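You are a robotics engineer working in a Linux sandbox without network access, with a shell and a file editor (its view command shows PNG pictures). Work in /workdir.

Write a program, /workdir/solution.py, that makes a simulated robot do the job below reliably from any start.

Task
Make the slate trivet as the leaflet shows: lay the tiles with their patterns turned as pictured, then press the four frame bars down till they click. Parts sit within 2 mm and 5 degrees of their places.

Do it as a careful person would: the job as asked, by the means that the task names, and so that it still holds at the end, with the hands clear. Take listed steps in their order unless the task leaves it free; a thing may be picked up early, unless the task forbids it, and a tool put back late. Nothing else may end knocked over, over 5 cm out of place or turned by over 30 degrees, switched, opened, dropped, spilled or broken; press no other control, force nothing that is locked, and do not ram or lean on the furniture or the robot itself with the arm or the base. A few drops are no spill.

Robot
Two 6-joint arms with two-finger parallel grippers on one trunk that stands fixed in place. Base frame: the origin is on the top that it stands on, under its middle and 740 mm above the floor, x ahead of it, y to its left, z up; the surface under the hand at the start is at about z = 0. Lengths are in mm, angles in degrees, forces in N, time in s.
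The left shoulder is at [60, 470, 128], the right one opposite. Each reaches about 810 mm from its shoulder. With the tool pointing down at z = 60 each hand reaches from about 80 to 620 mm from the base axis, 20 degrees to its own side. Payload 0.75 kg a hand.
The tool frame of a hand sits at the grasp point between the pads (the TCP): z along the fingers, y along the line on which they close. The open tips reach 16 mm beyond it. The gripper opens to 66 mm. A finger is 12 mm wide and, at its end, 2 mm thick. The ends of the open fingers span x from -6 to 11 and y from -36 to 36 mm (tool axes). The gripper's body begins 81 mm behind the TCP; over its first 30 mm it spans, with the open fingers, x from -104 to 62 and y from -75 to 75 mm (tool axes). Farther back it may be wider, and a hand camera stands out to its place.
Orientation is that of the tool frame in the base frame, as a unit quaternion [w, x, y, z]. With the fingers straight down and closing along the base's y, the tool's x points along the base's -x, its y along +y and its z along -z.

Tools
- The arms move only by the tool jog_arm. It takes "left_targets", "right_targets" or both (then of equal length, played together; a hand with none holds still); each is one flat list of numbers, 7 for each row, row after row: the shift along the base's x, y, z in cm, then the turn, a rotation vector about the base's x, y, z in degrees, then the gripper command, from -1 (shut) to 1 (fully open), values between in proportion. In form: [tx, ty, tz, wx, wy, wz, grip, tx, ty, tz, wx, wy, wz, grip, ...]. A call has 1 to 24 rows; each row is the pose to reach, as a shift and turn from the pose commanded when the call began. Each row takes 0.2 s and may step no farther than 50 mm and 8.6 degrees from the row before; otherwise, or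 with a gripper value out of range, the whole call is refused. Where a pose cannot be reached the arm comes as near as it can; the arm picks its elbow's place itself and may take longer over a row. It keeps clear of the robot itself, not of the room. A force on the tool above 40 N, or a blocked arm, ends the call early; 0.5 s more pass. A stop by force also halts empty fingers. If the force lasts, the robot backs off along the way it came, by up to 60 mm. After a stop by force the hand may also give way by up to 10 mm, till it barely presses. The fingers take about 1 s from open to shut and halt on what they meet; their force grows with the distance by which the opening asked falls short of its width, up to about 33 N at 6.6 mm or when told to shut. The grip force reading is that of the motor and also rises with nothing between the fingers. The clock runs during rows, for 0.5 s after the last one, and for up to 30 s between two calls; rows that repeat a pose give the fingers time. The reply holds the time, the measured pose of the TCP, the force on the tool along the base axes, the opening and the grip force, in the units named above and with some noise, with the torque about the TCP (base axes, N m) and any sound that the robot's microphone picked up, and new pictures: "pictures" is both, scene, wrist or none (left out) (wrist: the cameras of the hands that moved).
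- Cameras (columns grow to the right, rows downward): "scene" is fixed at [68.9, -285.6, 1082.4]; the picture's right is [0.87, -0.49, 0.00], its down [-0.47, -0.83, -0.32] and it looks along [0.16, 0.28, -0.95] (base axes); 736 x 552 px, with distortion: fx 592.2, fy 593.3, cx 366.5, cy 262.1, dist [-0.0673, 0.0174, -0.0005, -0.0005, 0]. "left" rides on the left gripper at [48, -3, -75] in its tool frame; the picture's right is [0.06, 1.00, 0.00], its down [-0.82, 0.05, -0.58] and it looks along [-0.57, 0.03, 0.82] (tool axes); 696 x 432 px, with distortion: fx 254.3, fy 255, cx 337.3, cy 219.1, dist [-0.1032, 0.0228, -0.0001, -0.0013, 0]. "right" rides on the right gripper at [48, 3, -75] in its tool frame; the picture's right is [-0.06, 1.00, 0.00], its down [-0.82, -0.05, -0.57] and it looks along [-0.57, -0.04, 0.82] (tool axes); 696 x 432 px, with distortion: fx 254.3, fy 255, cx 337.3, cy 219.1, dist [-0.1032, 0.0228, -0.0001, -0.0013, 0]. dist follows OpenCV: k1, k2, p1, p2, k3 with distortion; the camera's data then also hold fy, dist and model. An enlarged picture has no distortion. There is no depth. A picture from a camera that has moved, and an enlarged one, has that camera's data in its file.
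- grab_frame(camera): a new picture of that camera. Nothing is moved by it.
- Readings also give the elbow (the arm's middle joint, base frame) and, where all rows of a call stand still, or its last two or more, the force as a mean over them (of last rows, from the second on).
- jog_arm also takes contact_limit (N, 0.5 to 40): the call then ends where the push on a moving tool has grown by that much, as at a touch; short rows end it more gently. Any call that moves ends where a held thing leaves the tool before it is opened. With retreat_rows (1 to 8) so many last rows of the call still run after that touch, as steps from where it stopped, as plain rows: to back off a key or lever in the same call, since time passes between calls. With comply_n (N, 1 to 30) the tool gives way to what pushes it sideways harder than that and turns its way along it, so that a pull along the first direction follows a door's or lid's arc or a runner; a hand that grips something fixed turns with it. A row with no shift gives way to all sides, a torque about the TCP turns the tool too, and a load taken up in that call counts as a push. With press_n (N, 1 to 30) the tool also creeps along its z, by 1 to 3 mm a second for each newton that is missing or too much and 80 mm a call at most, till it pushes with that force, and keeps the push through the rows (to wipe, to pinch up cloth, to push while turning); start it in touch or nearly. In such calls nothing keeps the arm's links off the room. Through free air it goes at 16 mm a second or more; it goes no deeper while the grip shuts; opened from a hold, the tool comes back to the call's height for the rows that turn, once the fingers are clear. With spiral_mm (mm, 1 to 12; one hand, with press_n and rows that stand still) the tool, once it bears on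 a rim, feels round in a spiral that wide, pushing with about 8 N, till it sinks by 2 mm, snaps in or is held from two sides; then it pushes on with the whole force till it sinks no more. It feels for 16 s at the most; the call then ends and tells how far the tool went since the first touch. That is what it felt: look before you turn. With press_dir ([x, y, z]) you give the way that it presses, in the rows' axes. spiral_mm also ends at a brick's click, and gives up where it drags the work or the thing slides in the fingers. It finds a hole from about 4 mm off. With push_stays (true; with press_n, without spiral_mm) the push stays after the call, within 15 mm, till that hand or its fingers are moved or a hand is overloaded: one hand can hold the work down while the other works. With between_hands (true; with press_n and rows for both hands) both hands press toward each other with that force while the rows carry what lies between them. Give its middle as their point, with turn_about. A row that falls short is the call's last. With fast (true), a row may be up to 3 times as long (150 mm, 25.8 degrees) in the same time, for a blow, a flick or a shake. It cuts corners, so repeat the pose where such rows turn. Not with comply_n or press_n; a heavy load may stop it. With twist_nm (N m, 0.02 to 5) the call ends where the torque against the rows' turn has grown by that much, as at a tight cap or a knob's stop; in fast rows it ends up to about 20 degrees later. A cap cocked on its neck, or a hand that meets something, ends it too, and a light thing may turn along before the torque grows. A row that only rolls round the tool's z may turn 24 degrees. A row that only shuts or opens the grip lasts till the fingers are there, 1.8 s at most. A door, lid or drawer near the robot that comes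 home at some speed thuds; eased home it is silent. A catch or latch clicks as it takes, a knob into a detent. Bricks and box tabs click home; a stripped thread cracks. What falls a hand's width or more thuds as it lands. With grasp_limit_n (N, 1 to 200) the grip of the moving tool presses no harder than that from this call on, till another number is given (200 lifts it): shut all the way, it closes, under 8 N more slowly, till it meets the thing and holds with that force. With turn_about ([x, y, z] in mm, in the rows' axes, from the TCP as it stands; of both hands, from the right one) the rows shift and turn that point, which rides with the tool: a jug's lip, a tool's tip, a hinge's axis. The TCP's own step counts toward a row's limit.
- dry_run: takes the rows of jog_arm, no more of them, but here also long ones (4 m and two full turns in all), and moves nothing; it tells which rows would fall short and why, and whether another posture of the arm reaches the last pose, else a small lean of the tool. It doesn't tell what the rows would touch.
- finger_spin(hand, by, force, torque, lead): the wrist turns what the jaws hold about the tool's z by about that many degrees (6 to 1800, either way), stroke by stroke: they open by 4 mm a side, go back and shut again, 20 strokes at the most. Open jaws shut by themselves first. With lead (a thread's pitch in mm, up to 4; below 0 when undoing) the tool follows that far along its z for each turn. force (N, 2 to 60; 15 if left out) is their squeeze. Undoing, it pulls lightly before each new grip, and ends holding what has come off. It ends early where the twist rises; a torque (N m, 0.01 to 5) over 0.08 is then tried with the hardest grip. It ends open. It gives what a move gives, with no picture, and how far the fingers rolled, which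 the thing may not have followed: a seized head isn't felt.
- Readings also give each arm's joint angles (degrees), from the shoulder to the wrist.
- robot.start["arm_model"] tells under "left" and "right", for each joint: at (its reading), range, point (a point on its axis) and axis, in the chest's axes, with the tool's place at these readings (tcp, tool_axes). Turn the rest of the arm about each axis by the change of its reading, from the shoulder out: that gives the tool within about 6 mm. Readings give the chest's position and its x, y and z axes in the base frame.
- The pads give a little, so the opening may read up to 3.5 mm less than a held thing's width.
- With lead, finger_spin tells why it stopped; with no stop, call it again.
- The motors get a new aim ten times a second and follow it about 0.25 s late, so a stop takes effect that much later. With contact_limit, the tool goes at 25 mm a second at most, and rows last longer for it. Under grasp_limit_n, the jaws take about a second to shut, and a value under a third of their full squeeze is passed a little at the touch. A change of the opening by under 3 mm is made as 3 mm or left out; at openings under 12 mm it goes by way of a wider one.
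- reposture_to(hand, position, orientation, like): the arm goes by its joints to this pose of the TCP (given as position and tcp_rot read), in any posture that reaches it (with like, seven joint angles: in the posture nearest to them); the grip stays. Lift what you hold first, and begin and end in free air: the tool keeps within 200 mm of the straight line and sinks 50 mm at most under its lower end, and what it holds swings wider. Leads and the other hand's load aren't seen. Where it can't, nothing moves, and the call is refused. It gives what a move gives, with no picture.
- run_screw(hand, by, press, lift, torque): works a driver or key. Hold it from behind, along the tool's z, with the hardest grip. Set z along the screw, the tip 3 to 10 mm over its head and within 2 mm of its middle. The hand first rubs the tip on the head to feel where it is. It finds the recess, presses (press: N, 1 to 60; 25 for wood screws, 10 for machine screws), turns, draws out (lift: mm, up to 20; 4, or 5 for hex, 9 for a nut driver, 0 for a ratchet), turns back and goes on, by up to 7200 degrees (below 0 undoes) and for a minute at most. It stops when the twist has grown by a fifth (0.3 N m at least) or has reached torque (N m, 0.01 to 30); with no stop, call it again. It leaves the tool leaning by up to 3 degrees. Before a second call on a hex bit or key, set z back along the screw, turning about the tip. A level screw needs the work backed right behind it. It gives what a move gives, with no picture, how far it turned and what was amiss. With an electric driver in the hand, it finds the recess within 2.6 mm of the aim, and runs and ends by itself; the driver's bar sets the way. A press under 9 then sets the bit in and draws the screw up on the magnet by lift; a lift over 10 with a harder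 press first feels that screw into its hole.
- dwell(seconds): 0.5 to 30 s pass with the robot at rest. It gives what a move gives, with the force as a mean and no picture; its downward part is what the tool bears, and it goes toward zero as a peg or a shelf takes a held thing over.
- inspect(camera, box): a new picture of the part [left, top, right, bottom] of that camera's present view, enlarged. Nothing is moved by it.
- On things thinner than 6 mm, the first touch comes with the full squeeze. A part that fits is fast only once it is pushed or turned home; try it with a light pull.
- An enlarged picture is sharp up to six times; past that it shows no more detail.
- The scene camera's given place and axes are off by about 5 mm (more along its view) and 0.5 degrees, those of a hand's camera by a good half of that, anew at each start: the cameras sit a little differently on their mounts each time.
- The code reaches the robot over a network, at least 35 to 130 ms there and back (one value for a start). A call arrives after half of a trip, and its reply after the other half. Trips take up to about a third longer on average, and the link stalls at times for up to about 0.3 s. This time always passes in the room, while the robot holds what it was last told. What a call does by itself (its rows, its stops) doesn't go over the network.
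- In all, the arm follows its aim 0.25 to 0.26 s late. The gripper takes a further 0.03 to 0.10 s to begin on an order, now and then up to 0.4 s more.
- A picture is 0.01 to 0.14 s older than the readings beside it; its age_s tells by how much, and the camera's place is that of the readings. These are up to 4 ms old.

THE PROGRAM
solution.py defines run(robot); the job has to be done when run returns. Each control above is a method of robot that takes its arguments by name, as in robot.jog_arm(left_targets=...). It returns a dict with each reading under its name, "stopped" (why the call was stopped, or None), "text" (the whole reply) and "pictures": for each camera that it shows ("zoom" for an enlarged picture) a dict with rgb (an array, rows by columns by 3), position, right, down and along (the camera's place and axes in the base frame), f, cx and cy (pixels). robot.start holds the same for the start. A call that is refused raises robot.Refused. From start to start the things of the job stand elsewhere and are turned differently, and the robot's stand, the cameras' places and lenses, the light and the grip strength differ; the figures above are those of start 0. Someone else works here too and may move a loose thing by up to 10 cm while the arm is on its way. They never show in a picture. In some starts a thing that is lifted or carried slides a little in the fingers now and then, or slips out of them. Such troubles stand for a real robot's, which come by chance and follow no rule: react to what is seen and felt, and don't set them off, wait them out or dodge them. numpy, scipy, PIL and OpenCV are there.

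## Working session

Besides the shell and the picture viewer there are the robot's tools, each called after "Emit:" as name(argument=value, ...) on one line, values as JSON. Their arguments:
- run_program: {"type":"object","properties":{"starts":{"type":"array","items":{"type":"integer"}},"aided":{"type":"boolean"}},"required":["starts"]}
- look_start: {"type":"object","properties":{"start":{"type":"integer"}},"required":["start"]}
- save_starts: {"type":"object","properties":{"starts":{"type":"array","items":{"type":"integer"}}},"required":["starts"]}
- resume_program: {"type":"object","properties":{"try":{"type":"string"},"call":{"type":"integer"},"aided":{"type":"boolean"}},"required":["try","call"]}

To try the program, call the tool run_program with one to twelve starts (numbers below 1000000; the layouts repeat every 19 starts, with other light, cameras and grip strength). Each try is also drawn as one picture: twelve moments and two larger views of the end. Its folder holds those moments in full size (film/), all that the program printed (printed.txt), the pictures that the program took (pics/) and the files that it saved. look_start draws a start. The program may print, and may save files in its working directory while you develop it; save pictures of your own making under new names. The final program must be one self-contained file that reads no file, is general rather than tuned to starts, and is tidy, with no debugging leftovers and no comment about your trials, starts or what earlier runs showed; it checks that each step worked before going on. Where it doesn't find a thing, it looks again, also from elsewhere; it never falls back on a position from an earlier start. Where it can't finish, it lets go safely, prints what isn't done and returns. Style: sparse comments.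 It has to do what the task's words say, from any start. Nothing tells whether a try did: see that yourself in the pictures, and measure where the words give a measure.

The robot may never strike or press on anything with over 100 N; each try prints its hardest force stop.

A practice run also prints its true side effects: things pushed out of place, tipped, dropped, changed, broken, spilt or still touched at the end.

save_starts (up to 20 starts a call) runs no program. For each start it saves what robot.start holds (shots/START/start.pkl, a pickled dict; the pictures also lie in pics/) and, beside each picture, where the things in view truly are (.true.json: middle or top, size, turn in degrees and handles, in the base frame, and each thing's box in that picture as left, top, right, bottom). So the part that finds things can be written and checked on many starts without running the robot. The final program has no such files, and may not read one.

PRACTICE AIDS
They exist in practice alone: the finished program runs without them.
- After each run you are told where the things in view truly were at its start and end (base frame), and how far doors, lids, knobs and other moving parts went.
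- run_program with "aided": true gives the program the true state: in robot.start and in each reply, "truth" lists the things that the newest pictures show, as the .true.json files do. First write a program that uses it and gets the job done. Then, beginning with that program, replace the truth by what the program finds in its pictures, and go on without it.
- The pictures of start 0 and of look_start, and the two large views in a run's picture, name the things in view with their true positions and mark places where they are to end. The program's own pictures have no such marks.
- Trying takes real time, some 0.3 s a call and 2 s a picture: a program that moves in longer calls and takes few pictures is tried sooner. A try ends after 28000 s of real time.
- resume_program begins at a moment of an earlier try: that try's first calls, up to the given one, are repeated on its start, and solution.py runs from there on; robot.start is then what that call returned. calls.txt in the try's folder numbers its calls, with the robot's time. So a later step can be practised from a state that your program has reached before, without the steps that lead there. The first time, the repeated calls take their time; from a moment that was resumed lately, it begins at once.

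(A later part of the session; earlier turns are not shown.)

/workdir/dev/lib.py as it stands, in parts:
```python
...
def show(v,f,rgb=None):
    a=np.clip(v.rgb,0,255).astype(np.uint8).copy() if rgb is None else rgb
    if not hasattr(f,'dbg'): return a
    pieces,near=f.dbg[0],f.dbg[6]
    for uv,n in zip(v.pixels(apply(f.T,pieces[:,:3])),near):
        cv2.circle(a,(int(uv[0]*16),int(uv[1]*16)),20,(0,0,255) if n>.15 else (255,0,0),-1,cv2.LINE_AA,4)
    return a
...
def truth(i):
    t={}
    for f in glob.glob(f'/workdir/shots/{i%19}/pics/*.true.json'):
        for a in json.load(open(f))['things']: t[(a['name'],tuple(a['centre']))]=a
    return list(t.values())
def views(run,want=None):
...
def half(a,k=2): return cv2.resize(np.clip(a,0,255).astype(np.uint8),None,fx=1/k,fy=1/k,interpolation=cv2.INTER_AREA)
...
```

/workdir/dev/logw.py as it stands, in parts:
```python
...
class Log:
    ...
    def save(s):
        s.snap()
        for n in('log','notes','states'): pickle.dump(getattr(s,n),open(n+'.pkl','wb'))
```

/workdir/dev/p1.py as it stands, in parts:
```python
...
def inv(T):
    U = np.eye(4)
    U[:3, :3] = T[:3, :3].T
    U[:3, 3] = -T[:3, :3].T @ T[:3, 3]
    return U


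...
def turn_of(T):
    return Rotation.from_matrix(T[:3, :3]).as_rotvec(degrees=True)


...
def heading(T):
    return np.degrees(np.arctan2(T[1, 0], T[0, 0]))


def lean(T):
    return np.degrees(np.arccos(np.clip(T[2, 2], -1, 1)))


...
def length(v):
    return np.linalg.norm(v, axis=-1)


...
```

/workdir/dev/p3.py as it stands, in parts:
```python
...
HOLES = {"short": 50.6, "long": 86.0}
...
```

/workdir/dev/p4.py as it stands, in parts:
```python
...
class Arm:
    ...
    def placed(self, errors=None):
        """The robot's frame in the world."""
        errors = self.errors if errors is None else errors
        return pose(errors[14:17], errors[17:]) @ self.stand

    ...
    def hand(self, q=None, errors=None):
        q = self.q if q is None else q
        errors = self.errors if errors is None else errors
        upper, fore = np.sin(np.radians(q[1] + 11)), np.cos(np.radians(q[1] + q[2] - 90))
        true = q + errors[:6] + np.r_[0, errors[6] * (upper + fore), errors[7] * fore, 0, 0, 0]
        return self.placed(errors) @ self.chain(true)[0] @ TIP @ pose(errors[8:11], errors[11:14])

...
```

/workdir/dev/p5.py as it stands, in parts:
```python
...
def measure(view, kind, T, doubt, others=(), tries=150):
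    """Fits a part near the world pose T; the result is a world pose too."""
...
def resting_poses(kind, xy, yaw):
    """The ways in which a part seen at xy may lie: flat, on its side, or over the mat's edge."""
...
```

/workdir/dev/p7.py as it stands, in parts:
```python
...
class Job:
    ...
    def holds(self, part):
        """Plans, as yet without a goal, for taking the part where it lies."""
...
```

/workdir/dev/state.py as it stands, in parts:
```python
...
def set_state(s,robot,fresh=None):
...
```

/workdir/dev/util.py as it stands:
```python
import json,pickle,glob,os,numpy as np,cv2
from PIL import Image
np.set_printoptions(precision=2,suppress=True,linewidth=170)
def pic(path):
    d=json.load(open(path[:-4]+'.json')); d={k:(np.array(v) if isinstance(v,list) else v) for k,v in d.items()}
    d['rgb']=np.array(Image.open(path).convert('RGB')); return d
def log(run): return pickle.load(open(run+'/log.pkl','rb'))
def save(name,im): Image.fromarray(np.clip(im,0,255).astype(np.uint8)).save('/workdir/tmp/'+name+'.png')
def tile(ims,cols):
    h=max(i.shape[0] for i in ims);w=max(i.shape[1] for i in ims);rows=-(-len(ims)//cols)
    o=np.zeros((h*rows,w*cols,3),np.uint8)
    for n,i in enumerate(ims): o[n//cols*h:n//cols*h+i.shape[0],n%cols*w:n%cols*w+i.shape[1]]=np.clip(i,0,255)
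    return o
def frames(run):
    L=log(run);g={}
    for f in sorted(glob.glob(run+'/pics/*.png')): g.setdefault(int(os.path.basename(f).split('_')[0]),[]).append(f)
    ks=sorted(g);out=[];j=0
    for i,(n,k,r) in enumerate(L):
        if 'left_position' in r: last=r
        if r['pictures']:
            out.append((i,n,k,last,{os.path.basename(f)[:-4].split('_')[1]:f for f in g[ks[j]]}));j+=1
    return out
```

```bash
cd /workdir/runs/015_start20; grep -v "^\[[0-9]*\]   " say.txt | cut -c1-200
```

```text
[2] fingers left 1.0 [-44.89  -5.38  89.53]
[4] fingers right 1.0 [-44.55   6.41  89.44]
[18] errors [  0.28   0.94  -0.9   -1.6   -2.03   0.95  -0.02  -0.09  -0.11  -0.25   0.03  -0.36   0.91   1.7    0.02   0.     0.11 -16.61  17.23   0.64] [-292.58   -1.29  -21.35]
[33] errors [-0.04  0.85 -0.96  0.93  1.56  1.56  0.05  0.03 -0.18 -0.34 -0.04 -1.88 -0.12  1.79 -0.03 -0.02 -0.19  0.58 12.29  0.72] [-275.47   -4.78  -21.35]
[60] survey 16 Counter()
[60] TAKE sun left 1.0 [-101.16  191.64   -3.45] 1 grasp [ 0.  0. 90.] [0. 0. 0.] 59.0 to [  0. -26.   5.] True
[70] TROUBLE the left arm was stopped: stopped in row 15 (left hand): the held thing left the tool; the commanded pose is now the measured one
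[76] found again sun [-42.12  57.73   8.91] [-27.92  64.32] 3 27
[76] TAKE sun left 0.4 [-42.12  57.73   8.91] 3 grasp [ 0.  0. 90.] [0. 0. 0.] 59.0 to [  0. -26.   5.] True
[110] SEAT sun [  0. -26.] [0.98 0.79 0.13] [-0.35  0.56 -0.85] [-1.59 -0.93 -0.77 -0.1 ]
[110] TAKE sun right 2.6 [ 116.47 -306.11  -11.34] 7 grasp [  0.   0. 180.] [0. 0. 0.] 59.0 to [ 0. 26.  5.] True
[148] SEAT sun [ 0. 26.] [-0.82 -2.   -0.55] [0.4  0.28 0.29] [-0.89  0.78 -0.21  1.46]
[161] SEAT sun [ 0. 26.] [ 2.67  0.23 -0.36] [-0.36  0.61  0.32] [ 1.52  1.33 -0.71 -0.9 ]
[178] SEAT sun [ 0. 26.] [-0.77  1.14 -0.17] [-0.36 -0.5  -0.71] [-0.56 -1.51  0.09 -0.86]
[178] TAKE rust right 1.0 [ -86.76 -263.75   -4.02] 0 grasp [0. 0. 0.] [0. 0. 0.] 59.0 to [-52. -26.   5.] True
[190] TROUBLE the right arm was stopped: stopped in row 6 (right hand): the held thing left the tool; the commanded pose is now the measured one
[193] found again rust [ -85.97 -265.5    -6.75] [ -2.61 -35.4 ] 5 36
[193] TAKE rust right 1.0 [ -85.97 -265.5    -6.75] 5 grasp [0. 0. 0.] [0. 0. 0.] 59.0 to [-52. -26.   5.] True
[216] SEAT rust [-52. -26.] [-0.59  0.32  0.09] [ 0.13  0.08 -0.01] [ 0.37 -0.13  0.1  -0.39]
[216] TAKE rust right 1.6 [  32.76 -402.07  -17.43] 2 grasp [0. 0. 0.] [0. 0. 0.] 59.0 to [ 52. -26.   5.] True
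[226] TROUBLE the right arm was stopped: stopped in row 4 (right hand): the force on the tool passed its limit at 40 N (the readings are from after the stop); the commanded pose is now the measured on
[231] found again rust [  32.81 -401.12  -20.92] [ 1.7  -1.04] 2 31
[231] TAKE rust right 1.7 [  32.81 -401.12  -20.92] 2 grasp [ 0.  0. 90.] [0. 0. 0.] 59.0 to [ 52. -26.   5.] True
[270] SEAT rust [ 52. -26.] [-0.75  0.32  0.08] [-0.14  0.2  -0.01] [ 0.17  0.44 -0.46 -0.19]
[270] TAKE rust left 4.8 [-98.08 321.03  -5.15] 1 grasp [0. 0. 0.] [0. 0. 0.] 59.0 to [-52.  26.   5.] True
[299] SEAT rust [-52.  26.] [-0.58 -0.31 -0.11] [ 0.42  0.35 -0.15] [-0.04 -0.52  0.22 -0.26]
[299] TAKE rust left 4.4 [ 98.4  191.93  -5.53] 1 grasp [-15.69   0.   179.32] [0.  0.  0.5] 59.0 to [52. 26.  5.] True
[338] SEAT rust [52. 26.] [ 0.65 -5.01  0.34] [4.29 0.27 1.32] [-1.06 -0.53  3.13  3.67]
[351] SEAT rust [52. 26.] [ 0.46 -1.09 -0.14] [-0.31  0.37 -0.37] [-1.02 -0.63 -0.1   0.28]
[351] TAKE gray left 0.8 [ 71.63 264.67  -7.81] 2 grasp [ 0.  0. 90.] [0. 0. 0.] 59.0 to [ 0. 78.  5.] True
[383] SEAT gray [ 0. 78.] [ 0.22  0.14 -0.02] [ 0.37 -0.42  0.01] [-0.02  0.16 -0.14  0.04]
[383] TAKE gray right 1.1 [ -86.69 -181.09   -5.84] 3 grasp [ 0.  0. 90.] [0. 0. 0.] 59.0 to [  0. -78.   5.] True
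[410] SEAT gray [  0. -78.] [-0.34  0.15 -0.04] [-0.15  0.5  -0.12] [ 0.09 -0.2  -0.04 -0.32]
[410] TAKE corner right 3.8 [   3.29 -254.16   -5.67] 3 grasp [0. 0. 0.] [0. 0. 0.] 59.0 to [ 52. -78.   5.] True
[440] SEAT corner [ 52. -78.] [ 0.36  0.31 -0.01] [0.43 0.19 0.33] [0.05 0.31 0.36 0.62]
[440] TAKE corner left 4.3 [ -8.84 181.56  -6.27] 3 grasp [0. 0. 0.] [0. 0. 0.] 59.0 to [-52.  78.   5.] True
[470] SEAT corner [-52.  78.] [-0.51 -1.02  0.14] [-0.59 -0.61 -0.21] [-0.85  0.   -0.42  0.43]
[470] TAKE corner left 4.1 [ -9.03 264.39  -7.2 ] 1 grasp [ 0.  0. 90.] [0. 0. 0.] 59.0 to [52. 78.  5.] True
[505] SEAT corner [52. 78.] [ 0.07 -4.03 -0.32] [2.05 0.21 1.95] [3.66 3.59 0.28 0.21]
[518] SEAT corner [52. 78.] [-0.35  0.28  0.07] [-0.56 -0.2  -0.1 ] [-0.36 -0.07 -0.13  0.16]
[518] TAKE corner right 5.1 [ -49.96 -404.58  -17.42] 1 grasp [ 0.  0. 90.] [0. 0. 0.] 59.0 to [-52. -78.   5.] True
[549] SEAT corner [-52. -78.] [-0.08  3.29 -0.36] [-2.24  0.63  1.53] [2.93 2.86 0.18 0.11]
[560] SEAT corner [-52. -78.] [ 0.31 -0.28 -0.1 ] [0.18 0.19 0.65] [0.41 0.67 0.64 0.9 ]
[564] SEAT rust [-52. -26.] [ 0.49 -0.36  0.01] [ 0.5  -0.4  -0.09] [-0.45 -0.03 -0.14  0.27]
[568] SEAT sun [  0. -26.] [-0.13 -0.04 -0.12] [-0.4   0.34 -0.28] [-0.21 -0.24 -0.32 -0.35]
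[572] SEAT sun [ 0. 26.] [-0.22 -0.02 -0.07] [-0.25 -0.24  0.19] [0.09 0.1  0.27 0.29]
[577] SEAT rust [-52.  26.] [ 0.28 -0.98 -0.25] [ 0.25  0.47 -0.72] [-1.26 -1.02 -0.43 -0.19]
[585] SEAT gray [ 0. 78.] [-0.46 -0.89  0.04] [-0.47  0.36  0.09] [-0.09 -0.47  0.65  0.27]
[589] SEAT rust [52. 26.] [-0.38  0.57 -0.08] [-0.39  0.4   0.  ] [ 0.4   0.08 -0.08 -0.39]
[595] SEAT rust [ 52. -26.] [1.97 0.77 0.03] [-0.53 -0.22  0.22] [-0.93 -0.29  0.72  1.36]
[609] SEAT rust [ 52. -26.] [ 0.02 -0.47 -0.03] [-0.12 -0.51  0.1 ] [ 0.29 -0.1   0.31 -0.08]
[618] SEAT corner [ 52. -78.] [0.44 0.8  0.03] [0.16 0.2  0.63] [0.11 0.78 0.48 1.15]
[622] SEAT gray [  0. -78.] [-0.06  0.1  -0.22] [ 0.7   0.05 -0.3 ] [-0.23 -0.28 -0.31 -0.36]
[626] SEAT sun [  0. -26.] [-0.23 -0.26 -0.12] [-0.42  0.37 -0.16] [ 0.04 -0.18 -0.15 -0.37]
[630] SEAT rust [52. 26.] [ 1.19 -0.28 -0.2 ] [-0.48  0.33 -0.13] [-0.74  0.26 -0.51  0.49]
[630] TAKE short right 0.4 [  31.89 -201.79   -5.46] 4 grasp [0. 0. 0.] [-12.6   0.    0. ] 28.0 to [   0.  -114.4    6. ] True
[658] TROUBLE a laid bar is not to be seen
[662] found again short [   1.05 -106.17   11.52] [1.05 8.23] 26 49
[667] SEAT gray [  0. -78.] [-0.26  2.54 -0.54] [ 1.14 -0.92 -2.01] [-0.83 -1.06 -2.96 -3.19]
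[679] SEAT gray [  0. -78.] [ 1.25 -1.4   0.11] [ 0.46  0.17 -0.99] [-2.1  -1.06 -0.93  0.11]
[691] SEAT gray [  0. -78.] [ 1.75 -1.09 -0.14] [-0.38 -0.41 -1.01] [-2.2  -0.74 -1.3   0.17]
[704] SEAT gray [  0. -78.] [ 1.96 -1.27  0.07] [ 0.62 -0.27 -1.44] [-2.8  -1.16 -1.74 -0.09]
[716] SEAT gray [  0. -78.] [-1.22 -1.74 -0.53] [-0.84 -0.19  1.18] [ 0.95 -0.06  2.41  1.4 ]
[723] TROUBLE a tile does not settle in its pocket
[729] found again gray [ -1.13 -75.14  15.09] [-1.13  2.86] 5 25
[734] SEAT gray [  0. -78.] [ 0.79  1.4  -0.03] [-0.56  1.42  2.68] [2.93 3.6  1.76 2.43]
[749] SEAT gray [  0. -78.] [ 2.63  0.94 -0.32] [ 0.36  0.05 -0.7 ] [-1.41  0.79 -2.2  -0.  ]
[761] SEAT gray [  0. -78.] [ 1.05 -0.55 -0.16] [ 0.59 -0.77  0.83] [0.16 1.04 0.62 1.5 ]
[765] SEAT corner [-52. -78.] [ 0.72 -0.41  0.1 ] [0.51 0.38 0.12] [-0.35  0.25 -0.01  0.59]
[769] SEAT rust [-52. -26.] [ 1.42  0.25 -0.09] [ 0.7  -0.34  0.21] [-0.28  0.91 -0.5   0.69]
[773] SEAT sun [  0. -26.] [0.06 0.4  0.05] [-0.44  0.32 -0.05] [-0.24  0.09 -0.2   0.14]
[779] SEAT rust [ 52. -26.] [-0.25 -0.47  0.08] [-0.09 -0.49 -0.08] [ 0.22 -0.17  0.01 -0.39]
[785] SEAT corner [ 52. -78.] [ 0.99  0.67 -0.02] [0.4  0.28 0.2 ] [-0.49  0.07  0.34  0.9 ]
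[785] TAKE short right 0.0 [   1.05 -106.17   11.52] 26 grasp [0. 0. 0.] [-12.6   0.    0. ] 28.0 to [   0.  -114.4    6. ] True
[788] TAKE short left 1.7 [ 71.36 389.52  -8.85] 15 grasp [0. 0. 0.] [-12.6   0.    0. ] 28.0 to [  0.  114.4   6. ] True
[791] TAKE short left 6.5 [ 67.6  401.31 -12.97] 91 grasp [90.  0.  0.] [-12.6  -2.5   0. ] 23.0 to [-10.   220.     0.22] False
[806] TAKE short left 0.4 [-10.17 219.21  -4.  ] 0 grasp [0. 0. 0.] [-12.6   0.    0. ] 28.0 to [  0.  114.4   6. ] True
[829] PEGS short [-0.19  0.41  2.25 -0.19  0.43  2.61]
[837] PEGS short [-0.01 -0.12  0.91 -0.01 -0.11  1.73]
[865] survey 16 Counter({'long': 1})
[865] TROUBLE no short piece can be reached
[868] PEGS short [0.11 0.21 1.92 0.11 0.31 2.45]
[876] PEGS short [0.13 0.31 0.79 0.13 0.48 1.41]
[876] TAKE long left 1.4 [-164.46  197.22   -6.3 ] 2 grasp [0. 0. 0.] [-48.   0.   0.] 28.0 to [-88.45   0.     6.  ] True
[906] PEGS long [0.67 0.24 2.38 0.45 0.24 1.37]
[915] PEGS long [0.53 0.22 1.1  0.4  0.22 0.39]
[942] survey 16 Counter()
[942] TAKE long right 1.1 [-158.34 -140.15   -5.33] 1 grasp [  0.   0. 180.] [48. -0.  0.] 28.0 to [88.45  0.    6.  ] True
[970] PEGS long [-2.91 -0.21 11.66 -2.27 -0.22 13.37]
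[983] PEGS long [ 0.69 -1.74 -4.67 -0.1  -1.75 -6.39]
[996] PEGS long [ -1.42   0.   -10.24  -1.39   0.   -10.11]
[1013] PEGS long [ -1.46  -0.02 -10.14  -1.48  -0.02 -10.17]
[1024] PEGS long [-1.2  -0.11 -8.49 -1.1  -0.11 -9.42]
[1030] SEAT rust [52. 26.] [-3.2  -1.56  0.08] [-0.07  0.26  1.53] [ 2.2  -0.48  3.51  0.83]
[1045] SEAT rust [52. 26.] [-0.24  0.12  0.  ] [-0.16  0.58  0.17] [0.32 0.12 0.22 0.01]
[1050] SEAT rust [ 52. -26.] [0.52 0.   0.04] [-0.53 -0.37 -0.1 ] [-0.32 -0.32  0.11  0.12]
[1054] SEAT corner [ 52. -78.] [0.72 0.9  0.13] [ 0.3   0.41 -0.21] [-0.89 -0.14 -0.29  0.47]
[1058] SEAT corner [-52. -78.] [ 0.65 -0.39 -0.08] [0.47 0.28 0.17] [-0.27  0.28  0.06  0.6 ]
[1062] SEAT rust [-52. -26.] [0.79 0.11 0.05] [ 0.49 -0.34 -0.01] [-0.3   0.37 -0.39  0.27]
[1066] SEAT rust [-52.  26.] [ 0.75 -0.24 -0.02] [ 0.62  0.16 -0.38] [-0.79 -0.16 -0.59  0.04]
[1070] SEAT sun [ 0. 26.] [ 0.01 -0.07 -0.06] [-0.34 -0.23  0.16] [0.14 0.2  0.13 0.19]
[1079] SEAT gray [ 0. 78.] [ 0.66 -1.6  -0.06] [-0.27 -0.61  0.37] [-0.58 -0.03  0.76  1.31]
[1085] SEAT corner [52. 78.] [ 0.43 -0.39 -0.23] [-0.3  -0.44  0.74] [1.08 0.72 0.75 0.39]
[1089] SEAT corner [-52.  78.] [-0.82 -0.87  0.72] [ 0.37 -0.25  0.52] [-0.19  0.53  0.5   1.22]
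[1091] END
```

```bash
cd /workdir/runs/015_start32; awk -F'[][]' '$2>=595 && $2<=633' say.txt | cut -c1-200; cd /workdir/dev; cat > c2.py <<'E'
from lib import *
run='/workdir/runs/015_start32'
S=pickle.load(open(run+'/states.pkl','rb'))
for t in truth(32):
    if 'bar' in t['name']: print(t)
for i in (60,596,600,631):
    j=set_state(S[i],None);print(i,[(p.kind,p.T[:3,3].round(),round(lean(p.T))) for p in j.parts if p.kind in HOLES and not p.place], Counter(p.kind for p in j.parts))
V=[v for v in views(run) if 595<v.n['index']<631]
print([v.n['index'] for v in V])
save('a',tile([half(v.rgb) for v in V],4))
E
python3 c2.py
```

```text
[595]   base 0.99 179 [ 0.15  0.11 -0.02 -0.04  0.66  0.18] [0.32 0.14 0.04 0.25 0.44 0.26]
[595]   part short 0.99 77 [ 1.73  0.08 -0.    0.11 -0.16 -1.25] [0.79 0.52 0.16 0.2  0.12 0.29]
[595] PEGS short [ 0.02 -0.38  1.33  0.02 -0.35  1.32]
[595] TAKE long right 20.2 [-205.15  -47.14  -14.5 ] 1 grasp [ 0. 30.  0.] [48.   0.   1.5] 23.0 to [-150.  -20.   -4.] False
[630] survey 16 Counter()
[630] TROUBLE no long piece can be reached
[633]   base 1.0 219 [ 0.05 -0.02  0.1   0.   -0.59  0.07] [0.1  0.23 0.03 0.33 0.2  0.18]
[633]   part long 0.81 64 [-0.79 -0.64 -0.86  1.53 -0.88 -1.56] [0.9  0.39 0.2  0.49 0.22 0.33]
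[633] PEGS long [-3.34 -4.69 -4.3  -4.53 -4.76  0.39]
[633] TROUBLE a bar is not on its pegs
{'name': 'long frame bar', 'centre': [112.0, 323.0, 18.0], 'size': [243.0, 17.0, 12.0], 'yaw': 0.0, 'tilt': 0, 'foot_top_z': [12.0, 24.0], 'box': [504, -9, 548, 37]}
{'name': 'long frame bar', 'centre': [76.0, 4.0, 6.0], 'size': [243.0, 17.0, 12.0], 'yaw': -90.0, 'tilt': 0, 'foot_top_z': [0.0, 12.0]}
{'name': 'short frame bar', 'centre': [303.0, 433.0, 16.0], 'size': [17.0, 157.0, 12.0], 'yaw': 140.0, 'tilt': 8, 'foot_top_z': [0.0, 31.0], 'box': [545, 56, 597, 167]}
{'name': 'short frame bar', 'centre': [275.0, -285.0, 18.0], 'size': [17.0, 157.0, 12.0], 'yaw': -90.0, 'tilt': 0, 'foot_top_z': [12.0, 24.0], 'box': [-30, 101, -13, 123]}
60 [('short', array([ 22., 387.,  -8.]), 8), ('short', array([  -6., -337.,   -3.]), 2), ('long', array([-205.,  -47.,  -14.]), 1), ('short', array([-135.,  275.,   -7.]), 1)] Counter({'rust': 4, 'corner': 4, 'short': 3, 'gray': 2, 'sun': 2, 'long': 1})
596 [('long', array([-205.,  -47.,  -14.]), 1), ('short', array([-135.,  275.,   -7.]), 1)] Counter({'rust': 4, 'corner': 4, 'short': 3, 'gray': 2, 'sun': 2, 'long': 1})
600 [('long', array([-205.,  -47.,  -14.]), 1), ('short', array([-135.,  275.,   -7.]), 1)] Counter({'rust': 4, 'corner': 4, 'short': 3, 'gray': 2, 'sun': 2, 'long': 1})
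631 [('long', array([-170.,  274.,   -6.]), 1), ('long', array([83., -4.,  6.]), 13)] Counter({'rust': 4, 'corner': 4, 'gray': 2, 'sun': 2, 'short': 2, 'long': 2})
[602, 606, 607, 609, 610, 612, 613, 615, 616, 620, 621, 623, 624, 626, 627, 629, 630]
```

View /workdir/tmp/a.png

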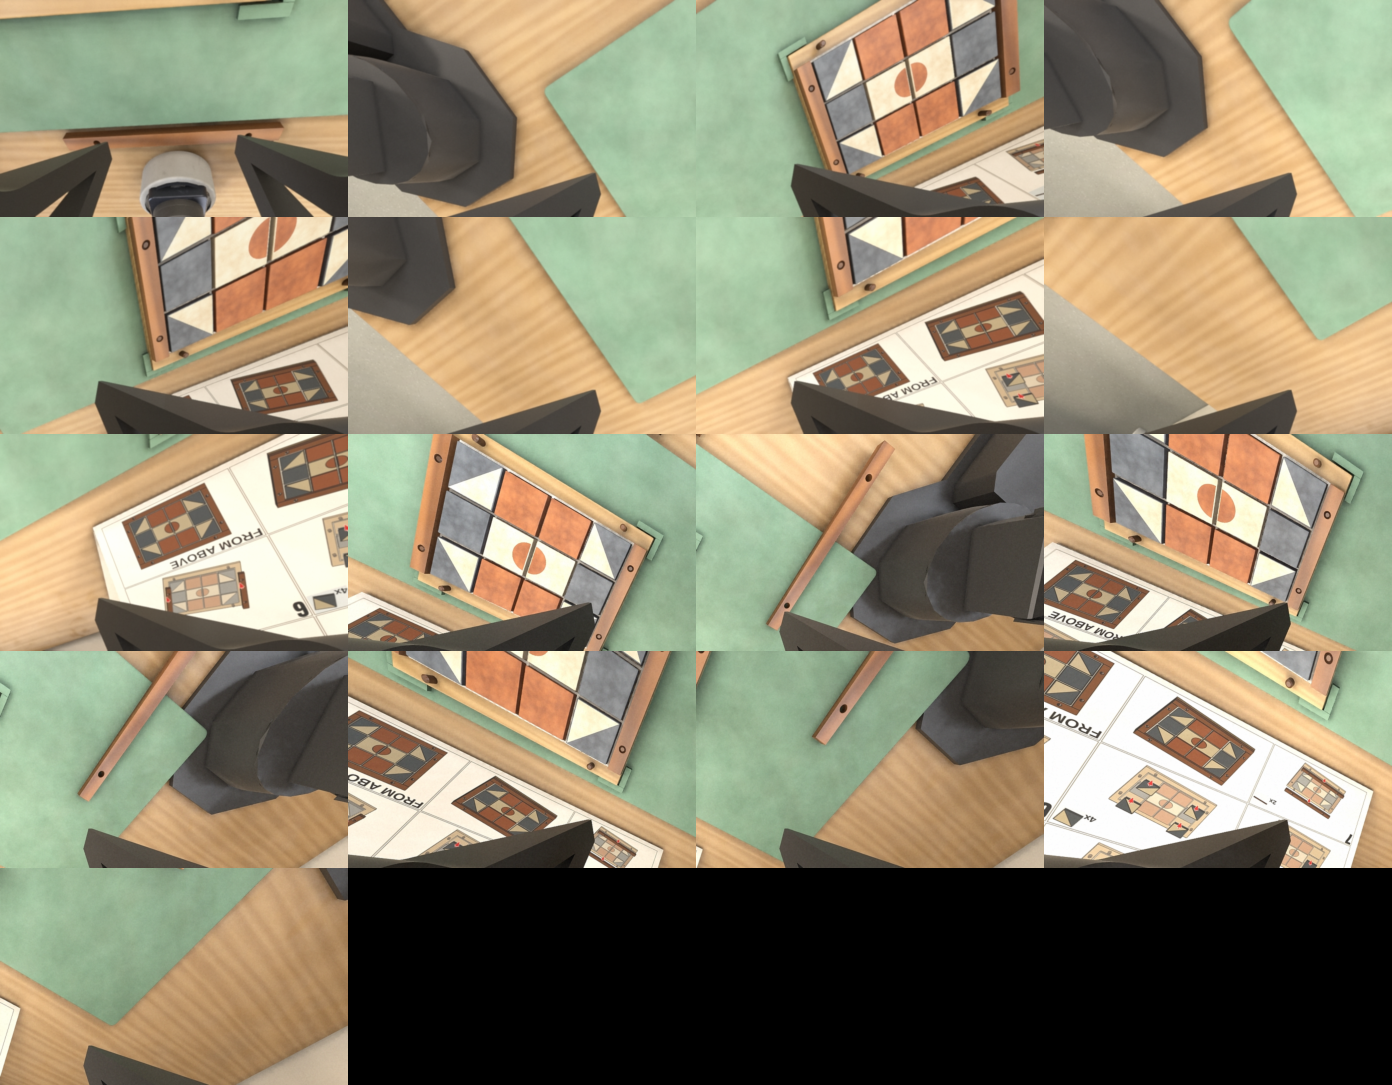

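```bash
cd /workdir/dev; cat > c3.py <<'E'
from lib import *
run='/workdir/runs/015_start32'
S=pickle.load(open(run+'/states.pkl','rb'))
for i in (601,603):
    j=set_state(S[i],None)
    p=[p for p in j.parts if p.kind=='long'][0];print(p.T, j.arms[1].placed()[:3,3],j.arms[1].hand())
    print([(round(h.cost,1),h.arm.side,turn_of(h.grasp).round(),h.grasp[0,3],h.opening) for h in j.holds(p)][:10])
v=[v for v in views(run) if v.n['index']==602][0]
j=set_state(S[601],None);p=[p for p in j.parts if p.kind=='long'][0]
ims=[]
for T in resting_poses('long',p.T[:2,3],heading(p.T)):
    f=measure(v,'long',T,(8,3,2,6,4,4));f=measure(v,'long',f.T,(4,1.5,1,3,2,2),(),40);print(T[:3,3],lean(T),f.T[:3,3],lean(f.T),f.support,f.pieces,f.score)
    f.T=inv(v.pose)@f.T;ims.append(show(v,f))
save('a',tile(ims,2))
E
python3 c3.py
```

```text
[[   0.      1.      0.01 -205.15]
 [  -1.      0.      0.01  -47.14]
 [   0.01   -0.01    1.    -14.5 ]
 [   0.      0.      0.      1.  ]] [-287.04  -46.23  -21.72] [[  -0.97    0.01    0.26 -136.05]
 [  -0.     -1.      0.01  -47.07]
 [   0.26    0.01    0.97   87.12]
 [   0.      0.      0.      1.  ]]
[(np.float64(13.9), 'right', array([ 0., 30.,  0.]), np.float64(48.0), np.float64(23.0)), (np.float64(18.9), 'left', array([  0., -20.,   0.]), np.float64(-110.5), np.float64(23.0)), (np.float64(19.2), 'right', array([ 0., 30.,  0.]), np.float64(95.5), np.float64(23.0)), (np.float64(19.2), 'right', array([ 47.,  -0., 174.]), np.float64(95.5), np.float64(23.0)), (np.float64(19.3), 'right', array([ 31.,  -0., 177.]), np.float64(110.5), np.float64(23.0)), (np.float64(22.1), 'right', array([ 0., 30.,  0.]), np.float64(110.5), np.float64(23.0)), (np.float64(22.3), 'right', array([ 47.,  -0., 174.]), np.float64(110.5), np.float64(23.0))]
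[[   0.01   -0.03   -1.   -203.11]
 [  -1.      0.02   -0.01  -45.14]
 [   0.02    1.     -0.03  -18.21]
 [   0.      0.      0.      1.  ]] [-287.04  -46.23  -21.72] [[  -0.97    0.01    0.26 -136.15]
 [  -0.     -1.      0.01  -47.04]
 [   0.26    0.01    0.97   87.62]
 [   0.      0.      0.      1.  ]]
[(np.float64(14.2), 'left', array([-89., -16.,  16.]), np.float64(-110.5), np.float64(23.0)), (np.float64(14.4), 'left', array([-88., -24.,  24.]), np.float64(-95.5), np.float64(23.0)), (np.float64(14.8), 'right', array([ 21., 116., 116.]), np.float64(110.5), np.float64(23.0)), (np.float64(15.1), 'right', array([ 30., 110., 110.]), np.float64(95.5), np.float64(23.0)), (np.float64(17.3), 'left', array([-88., -24.,  24.]), np.float64(-110.5), np.float64(23.0)), (np.float64(18.1), 'right', array([ 30., 110., 110.]), np.float64(110.5), np.float64(23.0))]
[-205.15  -47.14  -16.  ] 1.2074182697257333e-06 [-205.65  -46.27  -15.04] 0.5942712806141326 0.9811676082862523 70 46.04218233113204
[-205.15  -47.14  -13.5 ] 90.0 [-203.11  -45.14  -18.21] 91.61287807416373 0.7939142461964039 84 53.065503707266394
[-205.15  -47.14   -8.  ] 7.000000000000129 [-205.63  -45.94  -14.99] 0.7053886290214132 0.9811676082862523 70 46.02465830113459
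[-205.15  -47.14   -8.  ] 14.56021977856109 [-205.63  -46.05  -15.  ] 0.6401223879513133 0.9811676082862523 70 46.02341357876977
[-205.15  -47.14   -8.  ] 30.06659275674584 [-205.64  -46.18  -15.03] 0.5853995992295122 0.9811676082862523 70 46.01684207998311
```

View /workdir/tmp/a.png

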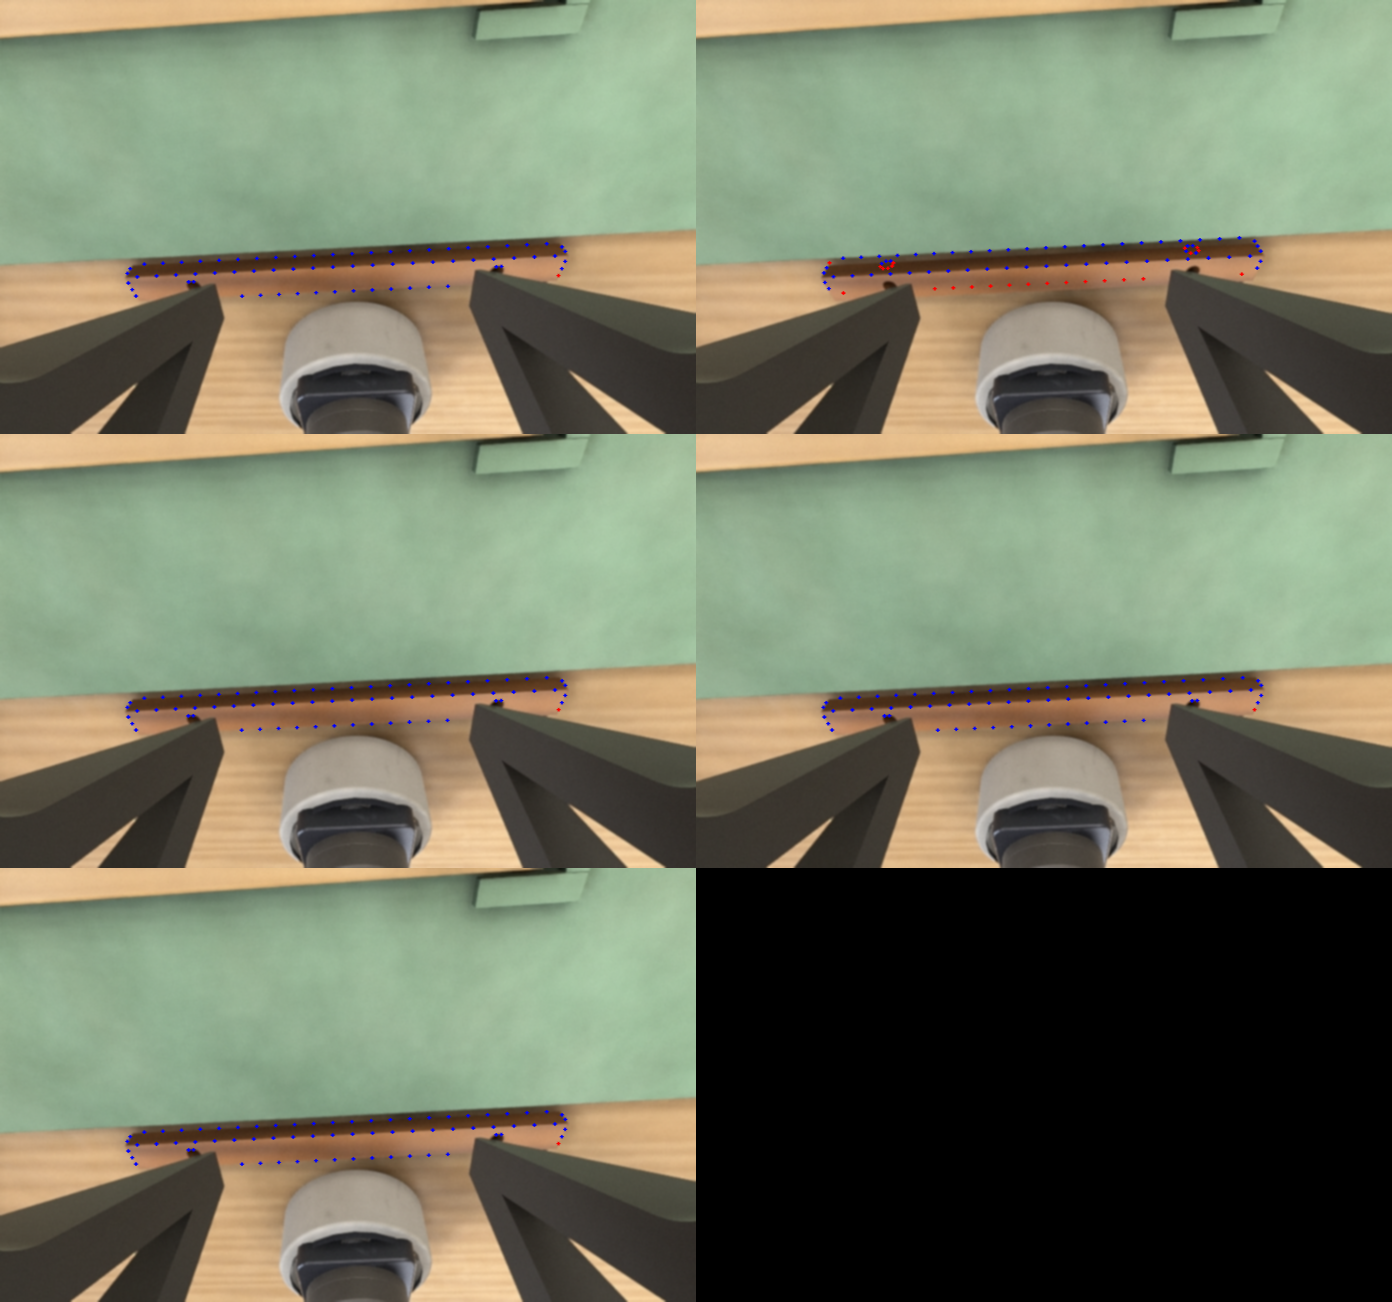

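```bash
cd /workdir/runs/015_start20; awk -F'[][]' '$2>=216 && $2<=245' say.txt | cut -c1-200; cd /workdir/dev; cat > c4.py <<'E'
from lib import *
run='/workdir/runs/015_start20'
L=log(run);S=pickle.load(open(run+'/states.pkl','rb'))
for i in range(217,246):
    n,k,r=L[i]
    if 'right_force' in r:
        j=set_state(S[i],None);a=j.arms[1]
        print(i,len(k.get('right_targets',[]))//7,a.hand()[:3,3],np.round(r['right_force']),r['right_grip_width'],np.round(r['right_joint angles']),r['stopped'] and r['stopped'][:50])
print([t for t in truth(20) if t['centre'][1]<-330])
V=[v for v in views(run) if 216<v.n['index']<245]
print([v.n['index'] for v in V])
save('a',tile([v.rgb for v in V][:4],2))
E
python3 c4.py
```

```text
[216]   base 1.0 107 [-0.22  0.22  0.02 -0.54 -0.59 -0.26] [0.14 0.19 0.05 0.2  0.14 0.15]
[216]   part rust 1.0 37 [-1.66 -0.35 -0.06  0.33 -0.49  0.38] [0.53 1.06 0.26 0.08 0.12 0.32]
[216] SEAT rust [-52. -26.] [-0.59  0.32  0.09] [ 0.13  0.08 -0.01] [ 0.37 -0.13  0.1  -0.39]
[216] TAKE rust right 1.6 [  32.76 -402.07  -17.43] 2 grasp [0. 0. 0.] [0. 0. 0.] 59.0 to [ 52. -26.   5.] True
[219]   part rust 1.0 37 [ 1.84  1.27  0.22 -1.48  1.94 -0.09] [1.22 0.6  0.27 0.12 0.08 0.35]
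[222]   part rust 1.0 37 [ 0.1   0.19  0.06 -0.18  0.05  0.37] [0.75 0.4  0.22 0.09 0.06 0.22]
[226] TROUBLE the right arm was stopped: stopped in row 4 (right hand): the force on the tool passed its limit at 40 N (the readings are from after the stop); the commanded pose is now the measured on
[231] found again rust [  32.81 -401.12  -20.92] [ 1.7  -1.04] 2 31
[231] TAKE rust right 1.7 [  32.81 -401.12  -20.92] 2 grasp [ 0.  0. 90.] [0. 0. 0.] 59.0 to [ 52. -26.   5.] True
[234]   part rust 1.0 37 [ 0.04  1.98 -0.38 -1.03  0.9   3.53] [0.53 1.04 0.27 0.08 0.13 0.34]
[236]   part rust 1.0 37 [-0.1   0.09  0.05 -0.35  0.19  0.16] [0.41 0.75 0.22 0.06 0.1  0.23]
[239]   grasp [-0.09  0.16 -0.32  0.64  0.38 -0.59] [ 0.8 -0.2 -0.5]
[240]   width 47.1 [-0.22 -0.04 -0.42  0.58  0.21 -0.48] [-0.4 -0.1 -0.3]
[245]   hold 0.98 29 [ 0.07  1.91  0.2  -0.96 -0.12  0.89] [0.32 0.34 0.18 0.08 0.1  0.21] 47.1
[245]   base 1.0 71 [-0.18  0.37  0.01  0.42 -0.05  0.03] [0.17 0.3  0.04 0.17 0.23 0.12]
217 20 [  33.83 -401.74   31.19] [ 0. -0.  1.] 66.0 [ 17. -10.   0. 134.  -2.  53. -12.] None
218 2 [  33.85 -401.21   31.07] [1. 1. 0.] 66.0 [ 17. -10.   0. 134.  -2.  53. -12.] None
220 10 [  27.82 -400.45    0.4 ] [ 2.  0. -1.] 59.1 [ 16.  -6.   0. 136.   1.  48. -15.] None
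221 4 [  32.01 -399.38   -0.23] [ 0.  0. -1.] 59.1 [ 16.  -5.   0. 136.   0.  47. -15.] None
223 6 [  30.23 -401.1   -16.23] [ 1. -0. -2.] 59.1 [ 16.  -2.   0. 137.   0.  44. -16.] None
224 4 [  32.46 -400.92  -15.96] [-2. -2.  3.] 58.8 [ 16.  -2.   0. 137.   0.  44. -15.] None
225 4 [  32.11 -400.78  -16.19] [-2. -3.  7.] 58.8 [ 16.  -2.   0. 137.   1.  44. -16.] None
226 4 [  29.69 -402.02  -18.33] [-0. -1. -0.] 58.8 [ 16.  -2.   0. 137.   1.  44. -15.] stopped in row 4 (right hand): the force on the to
227 2 [  30.15 -402.06  -18.36] [0. 0. 1.] 59.1 [ 16.  -2.   0. 137.   1.  44. -15.] None
228 3 [  30.89 -403.85  -17.96] [ 0. -1.  1.] 63.9 [ 15.  -2.   0. 137.   0.  44. -16.] None
229 10 [  33.03 -400.66   31.98] [ 0.  0. -0.] 63.9 [ 16.  -9.   0. 132.   0.  55. -15.] None
230 11 [  22.74 -399.39  150.55] [2. 1. 1.] 63.9 [ 17. -19.   0. 118.  -1.  81.  15.] None
232 20 [  30.07 -403.63   53.12] [1. 0. 1.] 63.9 [ 16. -14.   0. 133.   0.  58. -98.] None
233 6 [  29.92 -403.77   22.05] [-1.  0.  0.] 63.9 [  16.  -10.    0.  136.    0.   52. -104.] None
235 11 [  31.35 -400.78    1.52] [-1.  0. -2.] 59.1 [  17.   -6.    0.  137.   -0.   48. -103.] None
237 6 [  35.94 -398.98  -14.89] [ 1. -0. -0.] 59.1 [  18.   -3.    0.  138.   -1.   43. -103.] None
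238 4 [  30.37 -400.64  -15.72] [ 0. -1.  0.] 59.1 [  18.   -4.    0.  138.   -1.   43. -102.] None
239 4 [  32.07 -399.66  -17.82] [ 1. -0. -0.] 59.1 [  18.   -3.    0.  138.   -1.   43. -101.] None
240 3 [  32.01 -399.83  -17.72] [-0. -0. -0.] 47.1 [  18.   -3.    0.  138.   -1.   43. -101.] None
241 20 [ 52.71 -29.97  27.51] [-3. -3.  0.] 47.1 [  61.   37.    0.   66.   -5.   78. -119.] None
242 4 [ 53.07 -28.86  27.8 ] [-1. -1. -0.] 47.1 [  61.   37.    0.   65.   -5.   78. -119.] None
243 4 [ 53.91 -28.35  28.75] [ 0.  2. -1.] 47.1 [  61.   37.    0.   66.   -5.   77. -120.] None
244 4 [ 54.48 -26.62  34.13] [ 2.  3. -1.] 47.1 [  61.   37.    0.   65.   -5.   78. -120.] None
[{'name': 'corner tile', 'centre': [229.0, -400.0, 5.0], 'size': [48.0, 48.0, 10.0], 'yaw': -95.0, 'tilt': 0, 'foot_top_z': [0.0, 10.0]}, {'name': 'rust tile', 'centre': [312.0, -398.0, 5.0], 'size': [48.0, 48.0, 10.0], 'yaw': 28.0, 'tilt': 0, 'foot_top_z': [0.0, 10.0]}]
[219, 222, 231, 234, 236]
```

View /workdir/tmp/a.png

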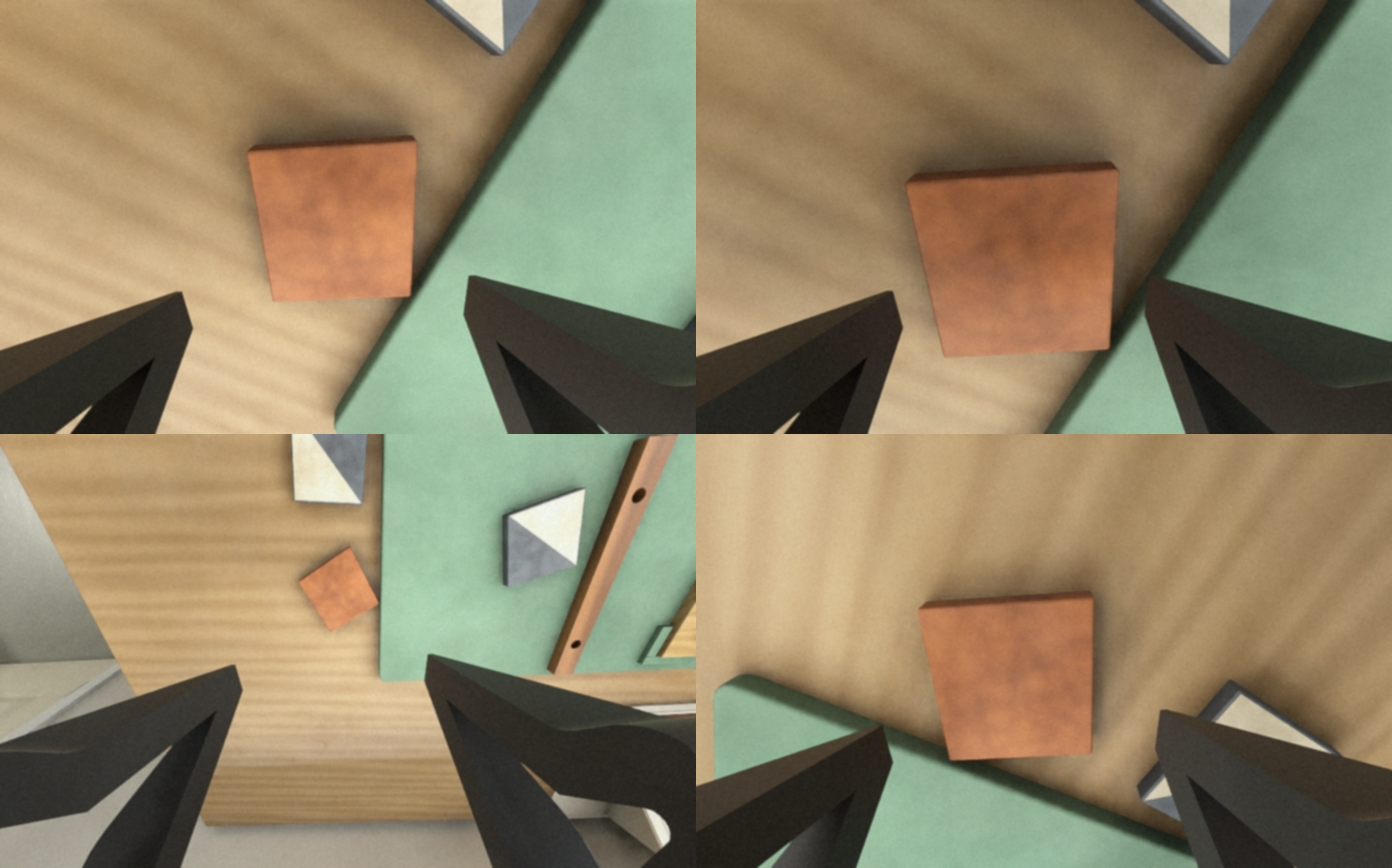

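```bash
cd /workdir/runs/015_start19; awk -F'[][]' '$2>=606 && $2<=640' say.txt | cut -c1-200; cd /workdir/dev; cat > c5.py <<'E'
from lib import *
F=[]
for run in glob.glob('/workdir/runs/015_*'):
    L=log(run);S=pickle.load(open(run+'/states.pkl','rb'))
    for i,(n,k,r) in enumerate(L):
        if n=='jog_arm':
            side=list(k)[0].split('_')[0];a=S[i]['arms'][side=='right']
            if not a['slack'].any(): F.append((length(r[side+'_force']),run[-2:],i,r[side+'_position'][2]))
f=np.array([x[0] for x in F]);print(len(f),np.percentile(f,(50,90,97,99,99.7,100)))
print(sorted(F)[-25:])
E
python3 c5.py; cat pl.py
```

```text
[606]   base 0.96 237 [-0.05  0.36  0.12 -0.43 -0.23  0.34] [0.1  0.3  0.03 0.4  0.19 0.23]
[606]   part long 1.0 86 [-0.03  0.95 -0.07 -0.11  0.12 -1.31] [0.73 0.28 0.09 0.3  0.1  0.19]
[606] PEGS long [0.57 0.24 1.41 0.32 0.24 0.6 ]
[606] TAKE long left 3.6 [-169.55  291.12   -6.35] 3 grasp [ 15.69  -0.   179.32] [48.  -0.   0.5] 28.0 to [88.45  0.    6.  ] True
[611] TROUBLE there is no clear way
[614] found again long [-170.06  290.18   -5.9 ] [ 0.03 -0.18] 2 60
[614] TAKE long left 3.1 [-170.06  290.18   -5.9 ] 2 grasp [ 15.69  -0.   179.32] [48.  -0.   0.5] 28.0 to [88.45  0.    6.  ] True
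[616] TROUBLE there is no clear way
[619] found again long [-168.97  290.09   -6.06] [ 0.89 -0.28] 9 63
[619] TAKE long left 4.3 [-168.97  290.09   -6.06] 9 grasp [  0. -10.   0.] [-48.    0.    0.5] 28.0 to [88.45  0.    6.  ] True
[625]   part long 1.0 28 [ 0.1  -0.04  0.17  0.09  0.15 -0.09] [0.99 0.33 0.08 0.15 0.13 0.42]
[628]   grasp [ 0.34  0.21 -0.03 -0.6   1.   -0.28] [-0.8  1.2 -0.7]
[629]   width 15.5 [ 0.35  0.21 -0.02 -0.5   0.9  -0.08] [-0.4  0.8  0.2]
[634]   hold 0.82 22 [-0.02 -0.69 -0.08 -0.33  0.    1.41] [0.4  0.71 0.08 0.24 0.07 0.48] 15.5
[634]   base 0.84 100 [-0.22 -0.05  0.14  0.41 -0.57 -0.02] [0.21 0.19 0.1  0.13 0.15 0.33]
[638]   hold 0.95 20 [-0.01 -0.54 -0.11 -0.27 -0.11  1.46] [0.4  0.85 0.1  0.19 0.08 0.55] 15.5
[638]   base 0.83 81 [-0.09 -0.09  0.17  0.2  -0.19 -0.26] [0.24 0.19 0.13 0.19 0.13 0.3 ]
[638]   above [-1.23  2.21 21.17 -1.13  2.21 20.48]
[639]   over [ 2.39 -1.98 23.54  2.56 -2.   20.9 ] [-4.7  3.5 -0.8]
4390 [ 1.86  4.8   8.87 17.22 23.12 32.9 ]
[(np.float64(19.07511467855436), '20', 991, 41.3), (np.float64(19.411594473406865), '21', 556, 50.8), (np.float64(19.720801200762608), '32', 591, 48.7), (np.float64(19.961462872244606), '25', 681, 52.8), (np.float64(20.83554654910689), '26', 729, 50.7), (np.float64(21.434784813475503), '25', 580, 52.6), (np.float64(21.877157036507278), '31', 696, 51.9), (np.float64(21.95449840010015), '25', 675, 52.6), (np.float64(22.099095004094625), '32', 701, 36.0), (np.float64(22.24162763828223), '31', 780, 48.3), (np.float64(23.049078072669197), '31', 690, 51.4), (np.float64(23.132877036806295), '19', 656, 57.6), (np.float64(23.813651546959363), '26', 674, 50.0), (np.float64(23.885769822218418), '21', 637, 48.8), (np.float64(24.175607541486936), '25', 779, 50.2), (np.float64(24.191320757660176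), '30', 690, 51.6), (np.float64(24.421302176583456), '20', 911, 52.5), (np.float64(25.857687444935983), '26', 628, 50.5), (np.float64(26.839709387398365), '26', 640, 49.7), (np.float64(28.040506414827817), '30', 641, 49.0), (np.float64(28.196808330022037), '21', 688, 50.9), (np.float64(29.562476215635254), '31', 718, 47.9), (np.float64(29.809226759511894), '25', 708, 49.6), (np.float64(32.00906121709914), '32', 649, 47.2), (np.float64(32.90030394996374), '19', 602, 49.8)]
from lib import *
import time,sys
BASES={i:spot_base(View(Fake(i).start['pictures']['scene']))[:3,3] for i in range(19)}
def job(i):
    j=Job(Fake(i));b=BASES[i];b=np.array([round((b[0]-281)/50)*50+281,round(b[1]/50)*50,22.])
    for a in j.arms: a.stand=shifted(*-b)
    for t in truth(i):
        k=NAMES[t['name']];c=t['centre']-b;yaw=t['yaw']+90*(k=='short');T=pose(Z*yaw,c)
        if t['tilt']==90: T=T@pose(X*90);T=T if T[:3,2]@off_the_mat(c[:2])>0 else T@pose(X*180)
        elif t['tilt']:
            o=np.r_[c[:2]-np.clip(c[:2],MAT[0]+20,MAT[1]-20),0];h=unit(np.cross(Z,o))
            if k in HOLES:
                al=T[:3,0];ac=T[:3,1];p=min(t['tilt'],abs(np.degrees(np.arcsin((t['centre'][2]-6)/SIZES[k][0]*2))))
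                h=unit(ac*np.sign(ac@h)*p+al*np.sign(al@h)*np.sqrt(max(t['tilt']**2-p*p,0)))
            T=about(c,h*t['tilt'])@T
        j.parts.append(Part(k,T))
    return j,b
if __name__=='__main__':
  for i in map(int,sys.argv[1:]):
    j,b=job(i);t0=time.time();out=[]
    for kind in SIZES:
        for _ in range(7):
            loose=[p for p in j.parts if p.kind==kind and not p.place]
            if not loose: break
            try: cost,part,arm,grasp,op,place,target=j.choose(loose)
            except TypeError as e: out.append(f'FAIL({kind} {[(p.T[:3,3].round(),round(lean(p.T))) for p in loose]})');break
            j.active=arm
            if place: part.place,place.part,part.T=place,part,target
            else: part.T=pose(Z*heading(target),(*target[:2,3],MAT_TOP+part.size[2]/2))
            out.append(f"{kind[:2]}{arm.side[0].upper()}{cost:.0f}"+(f"/{lean(target@grasp):.0f}" if lean(target@grasp)>1 else '')+('' if place else '*')+('n' if op<part.width(inv(grasp))+8 else ''))
    print(i,b[:2],f'{time.time()-t0:.0f}s',' '.join(out),flush=True)
```

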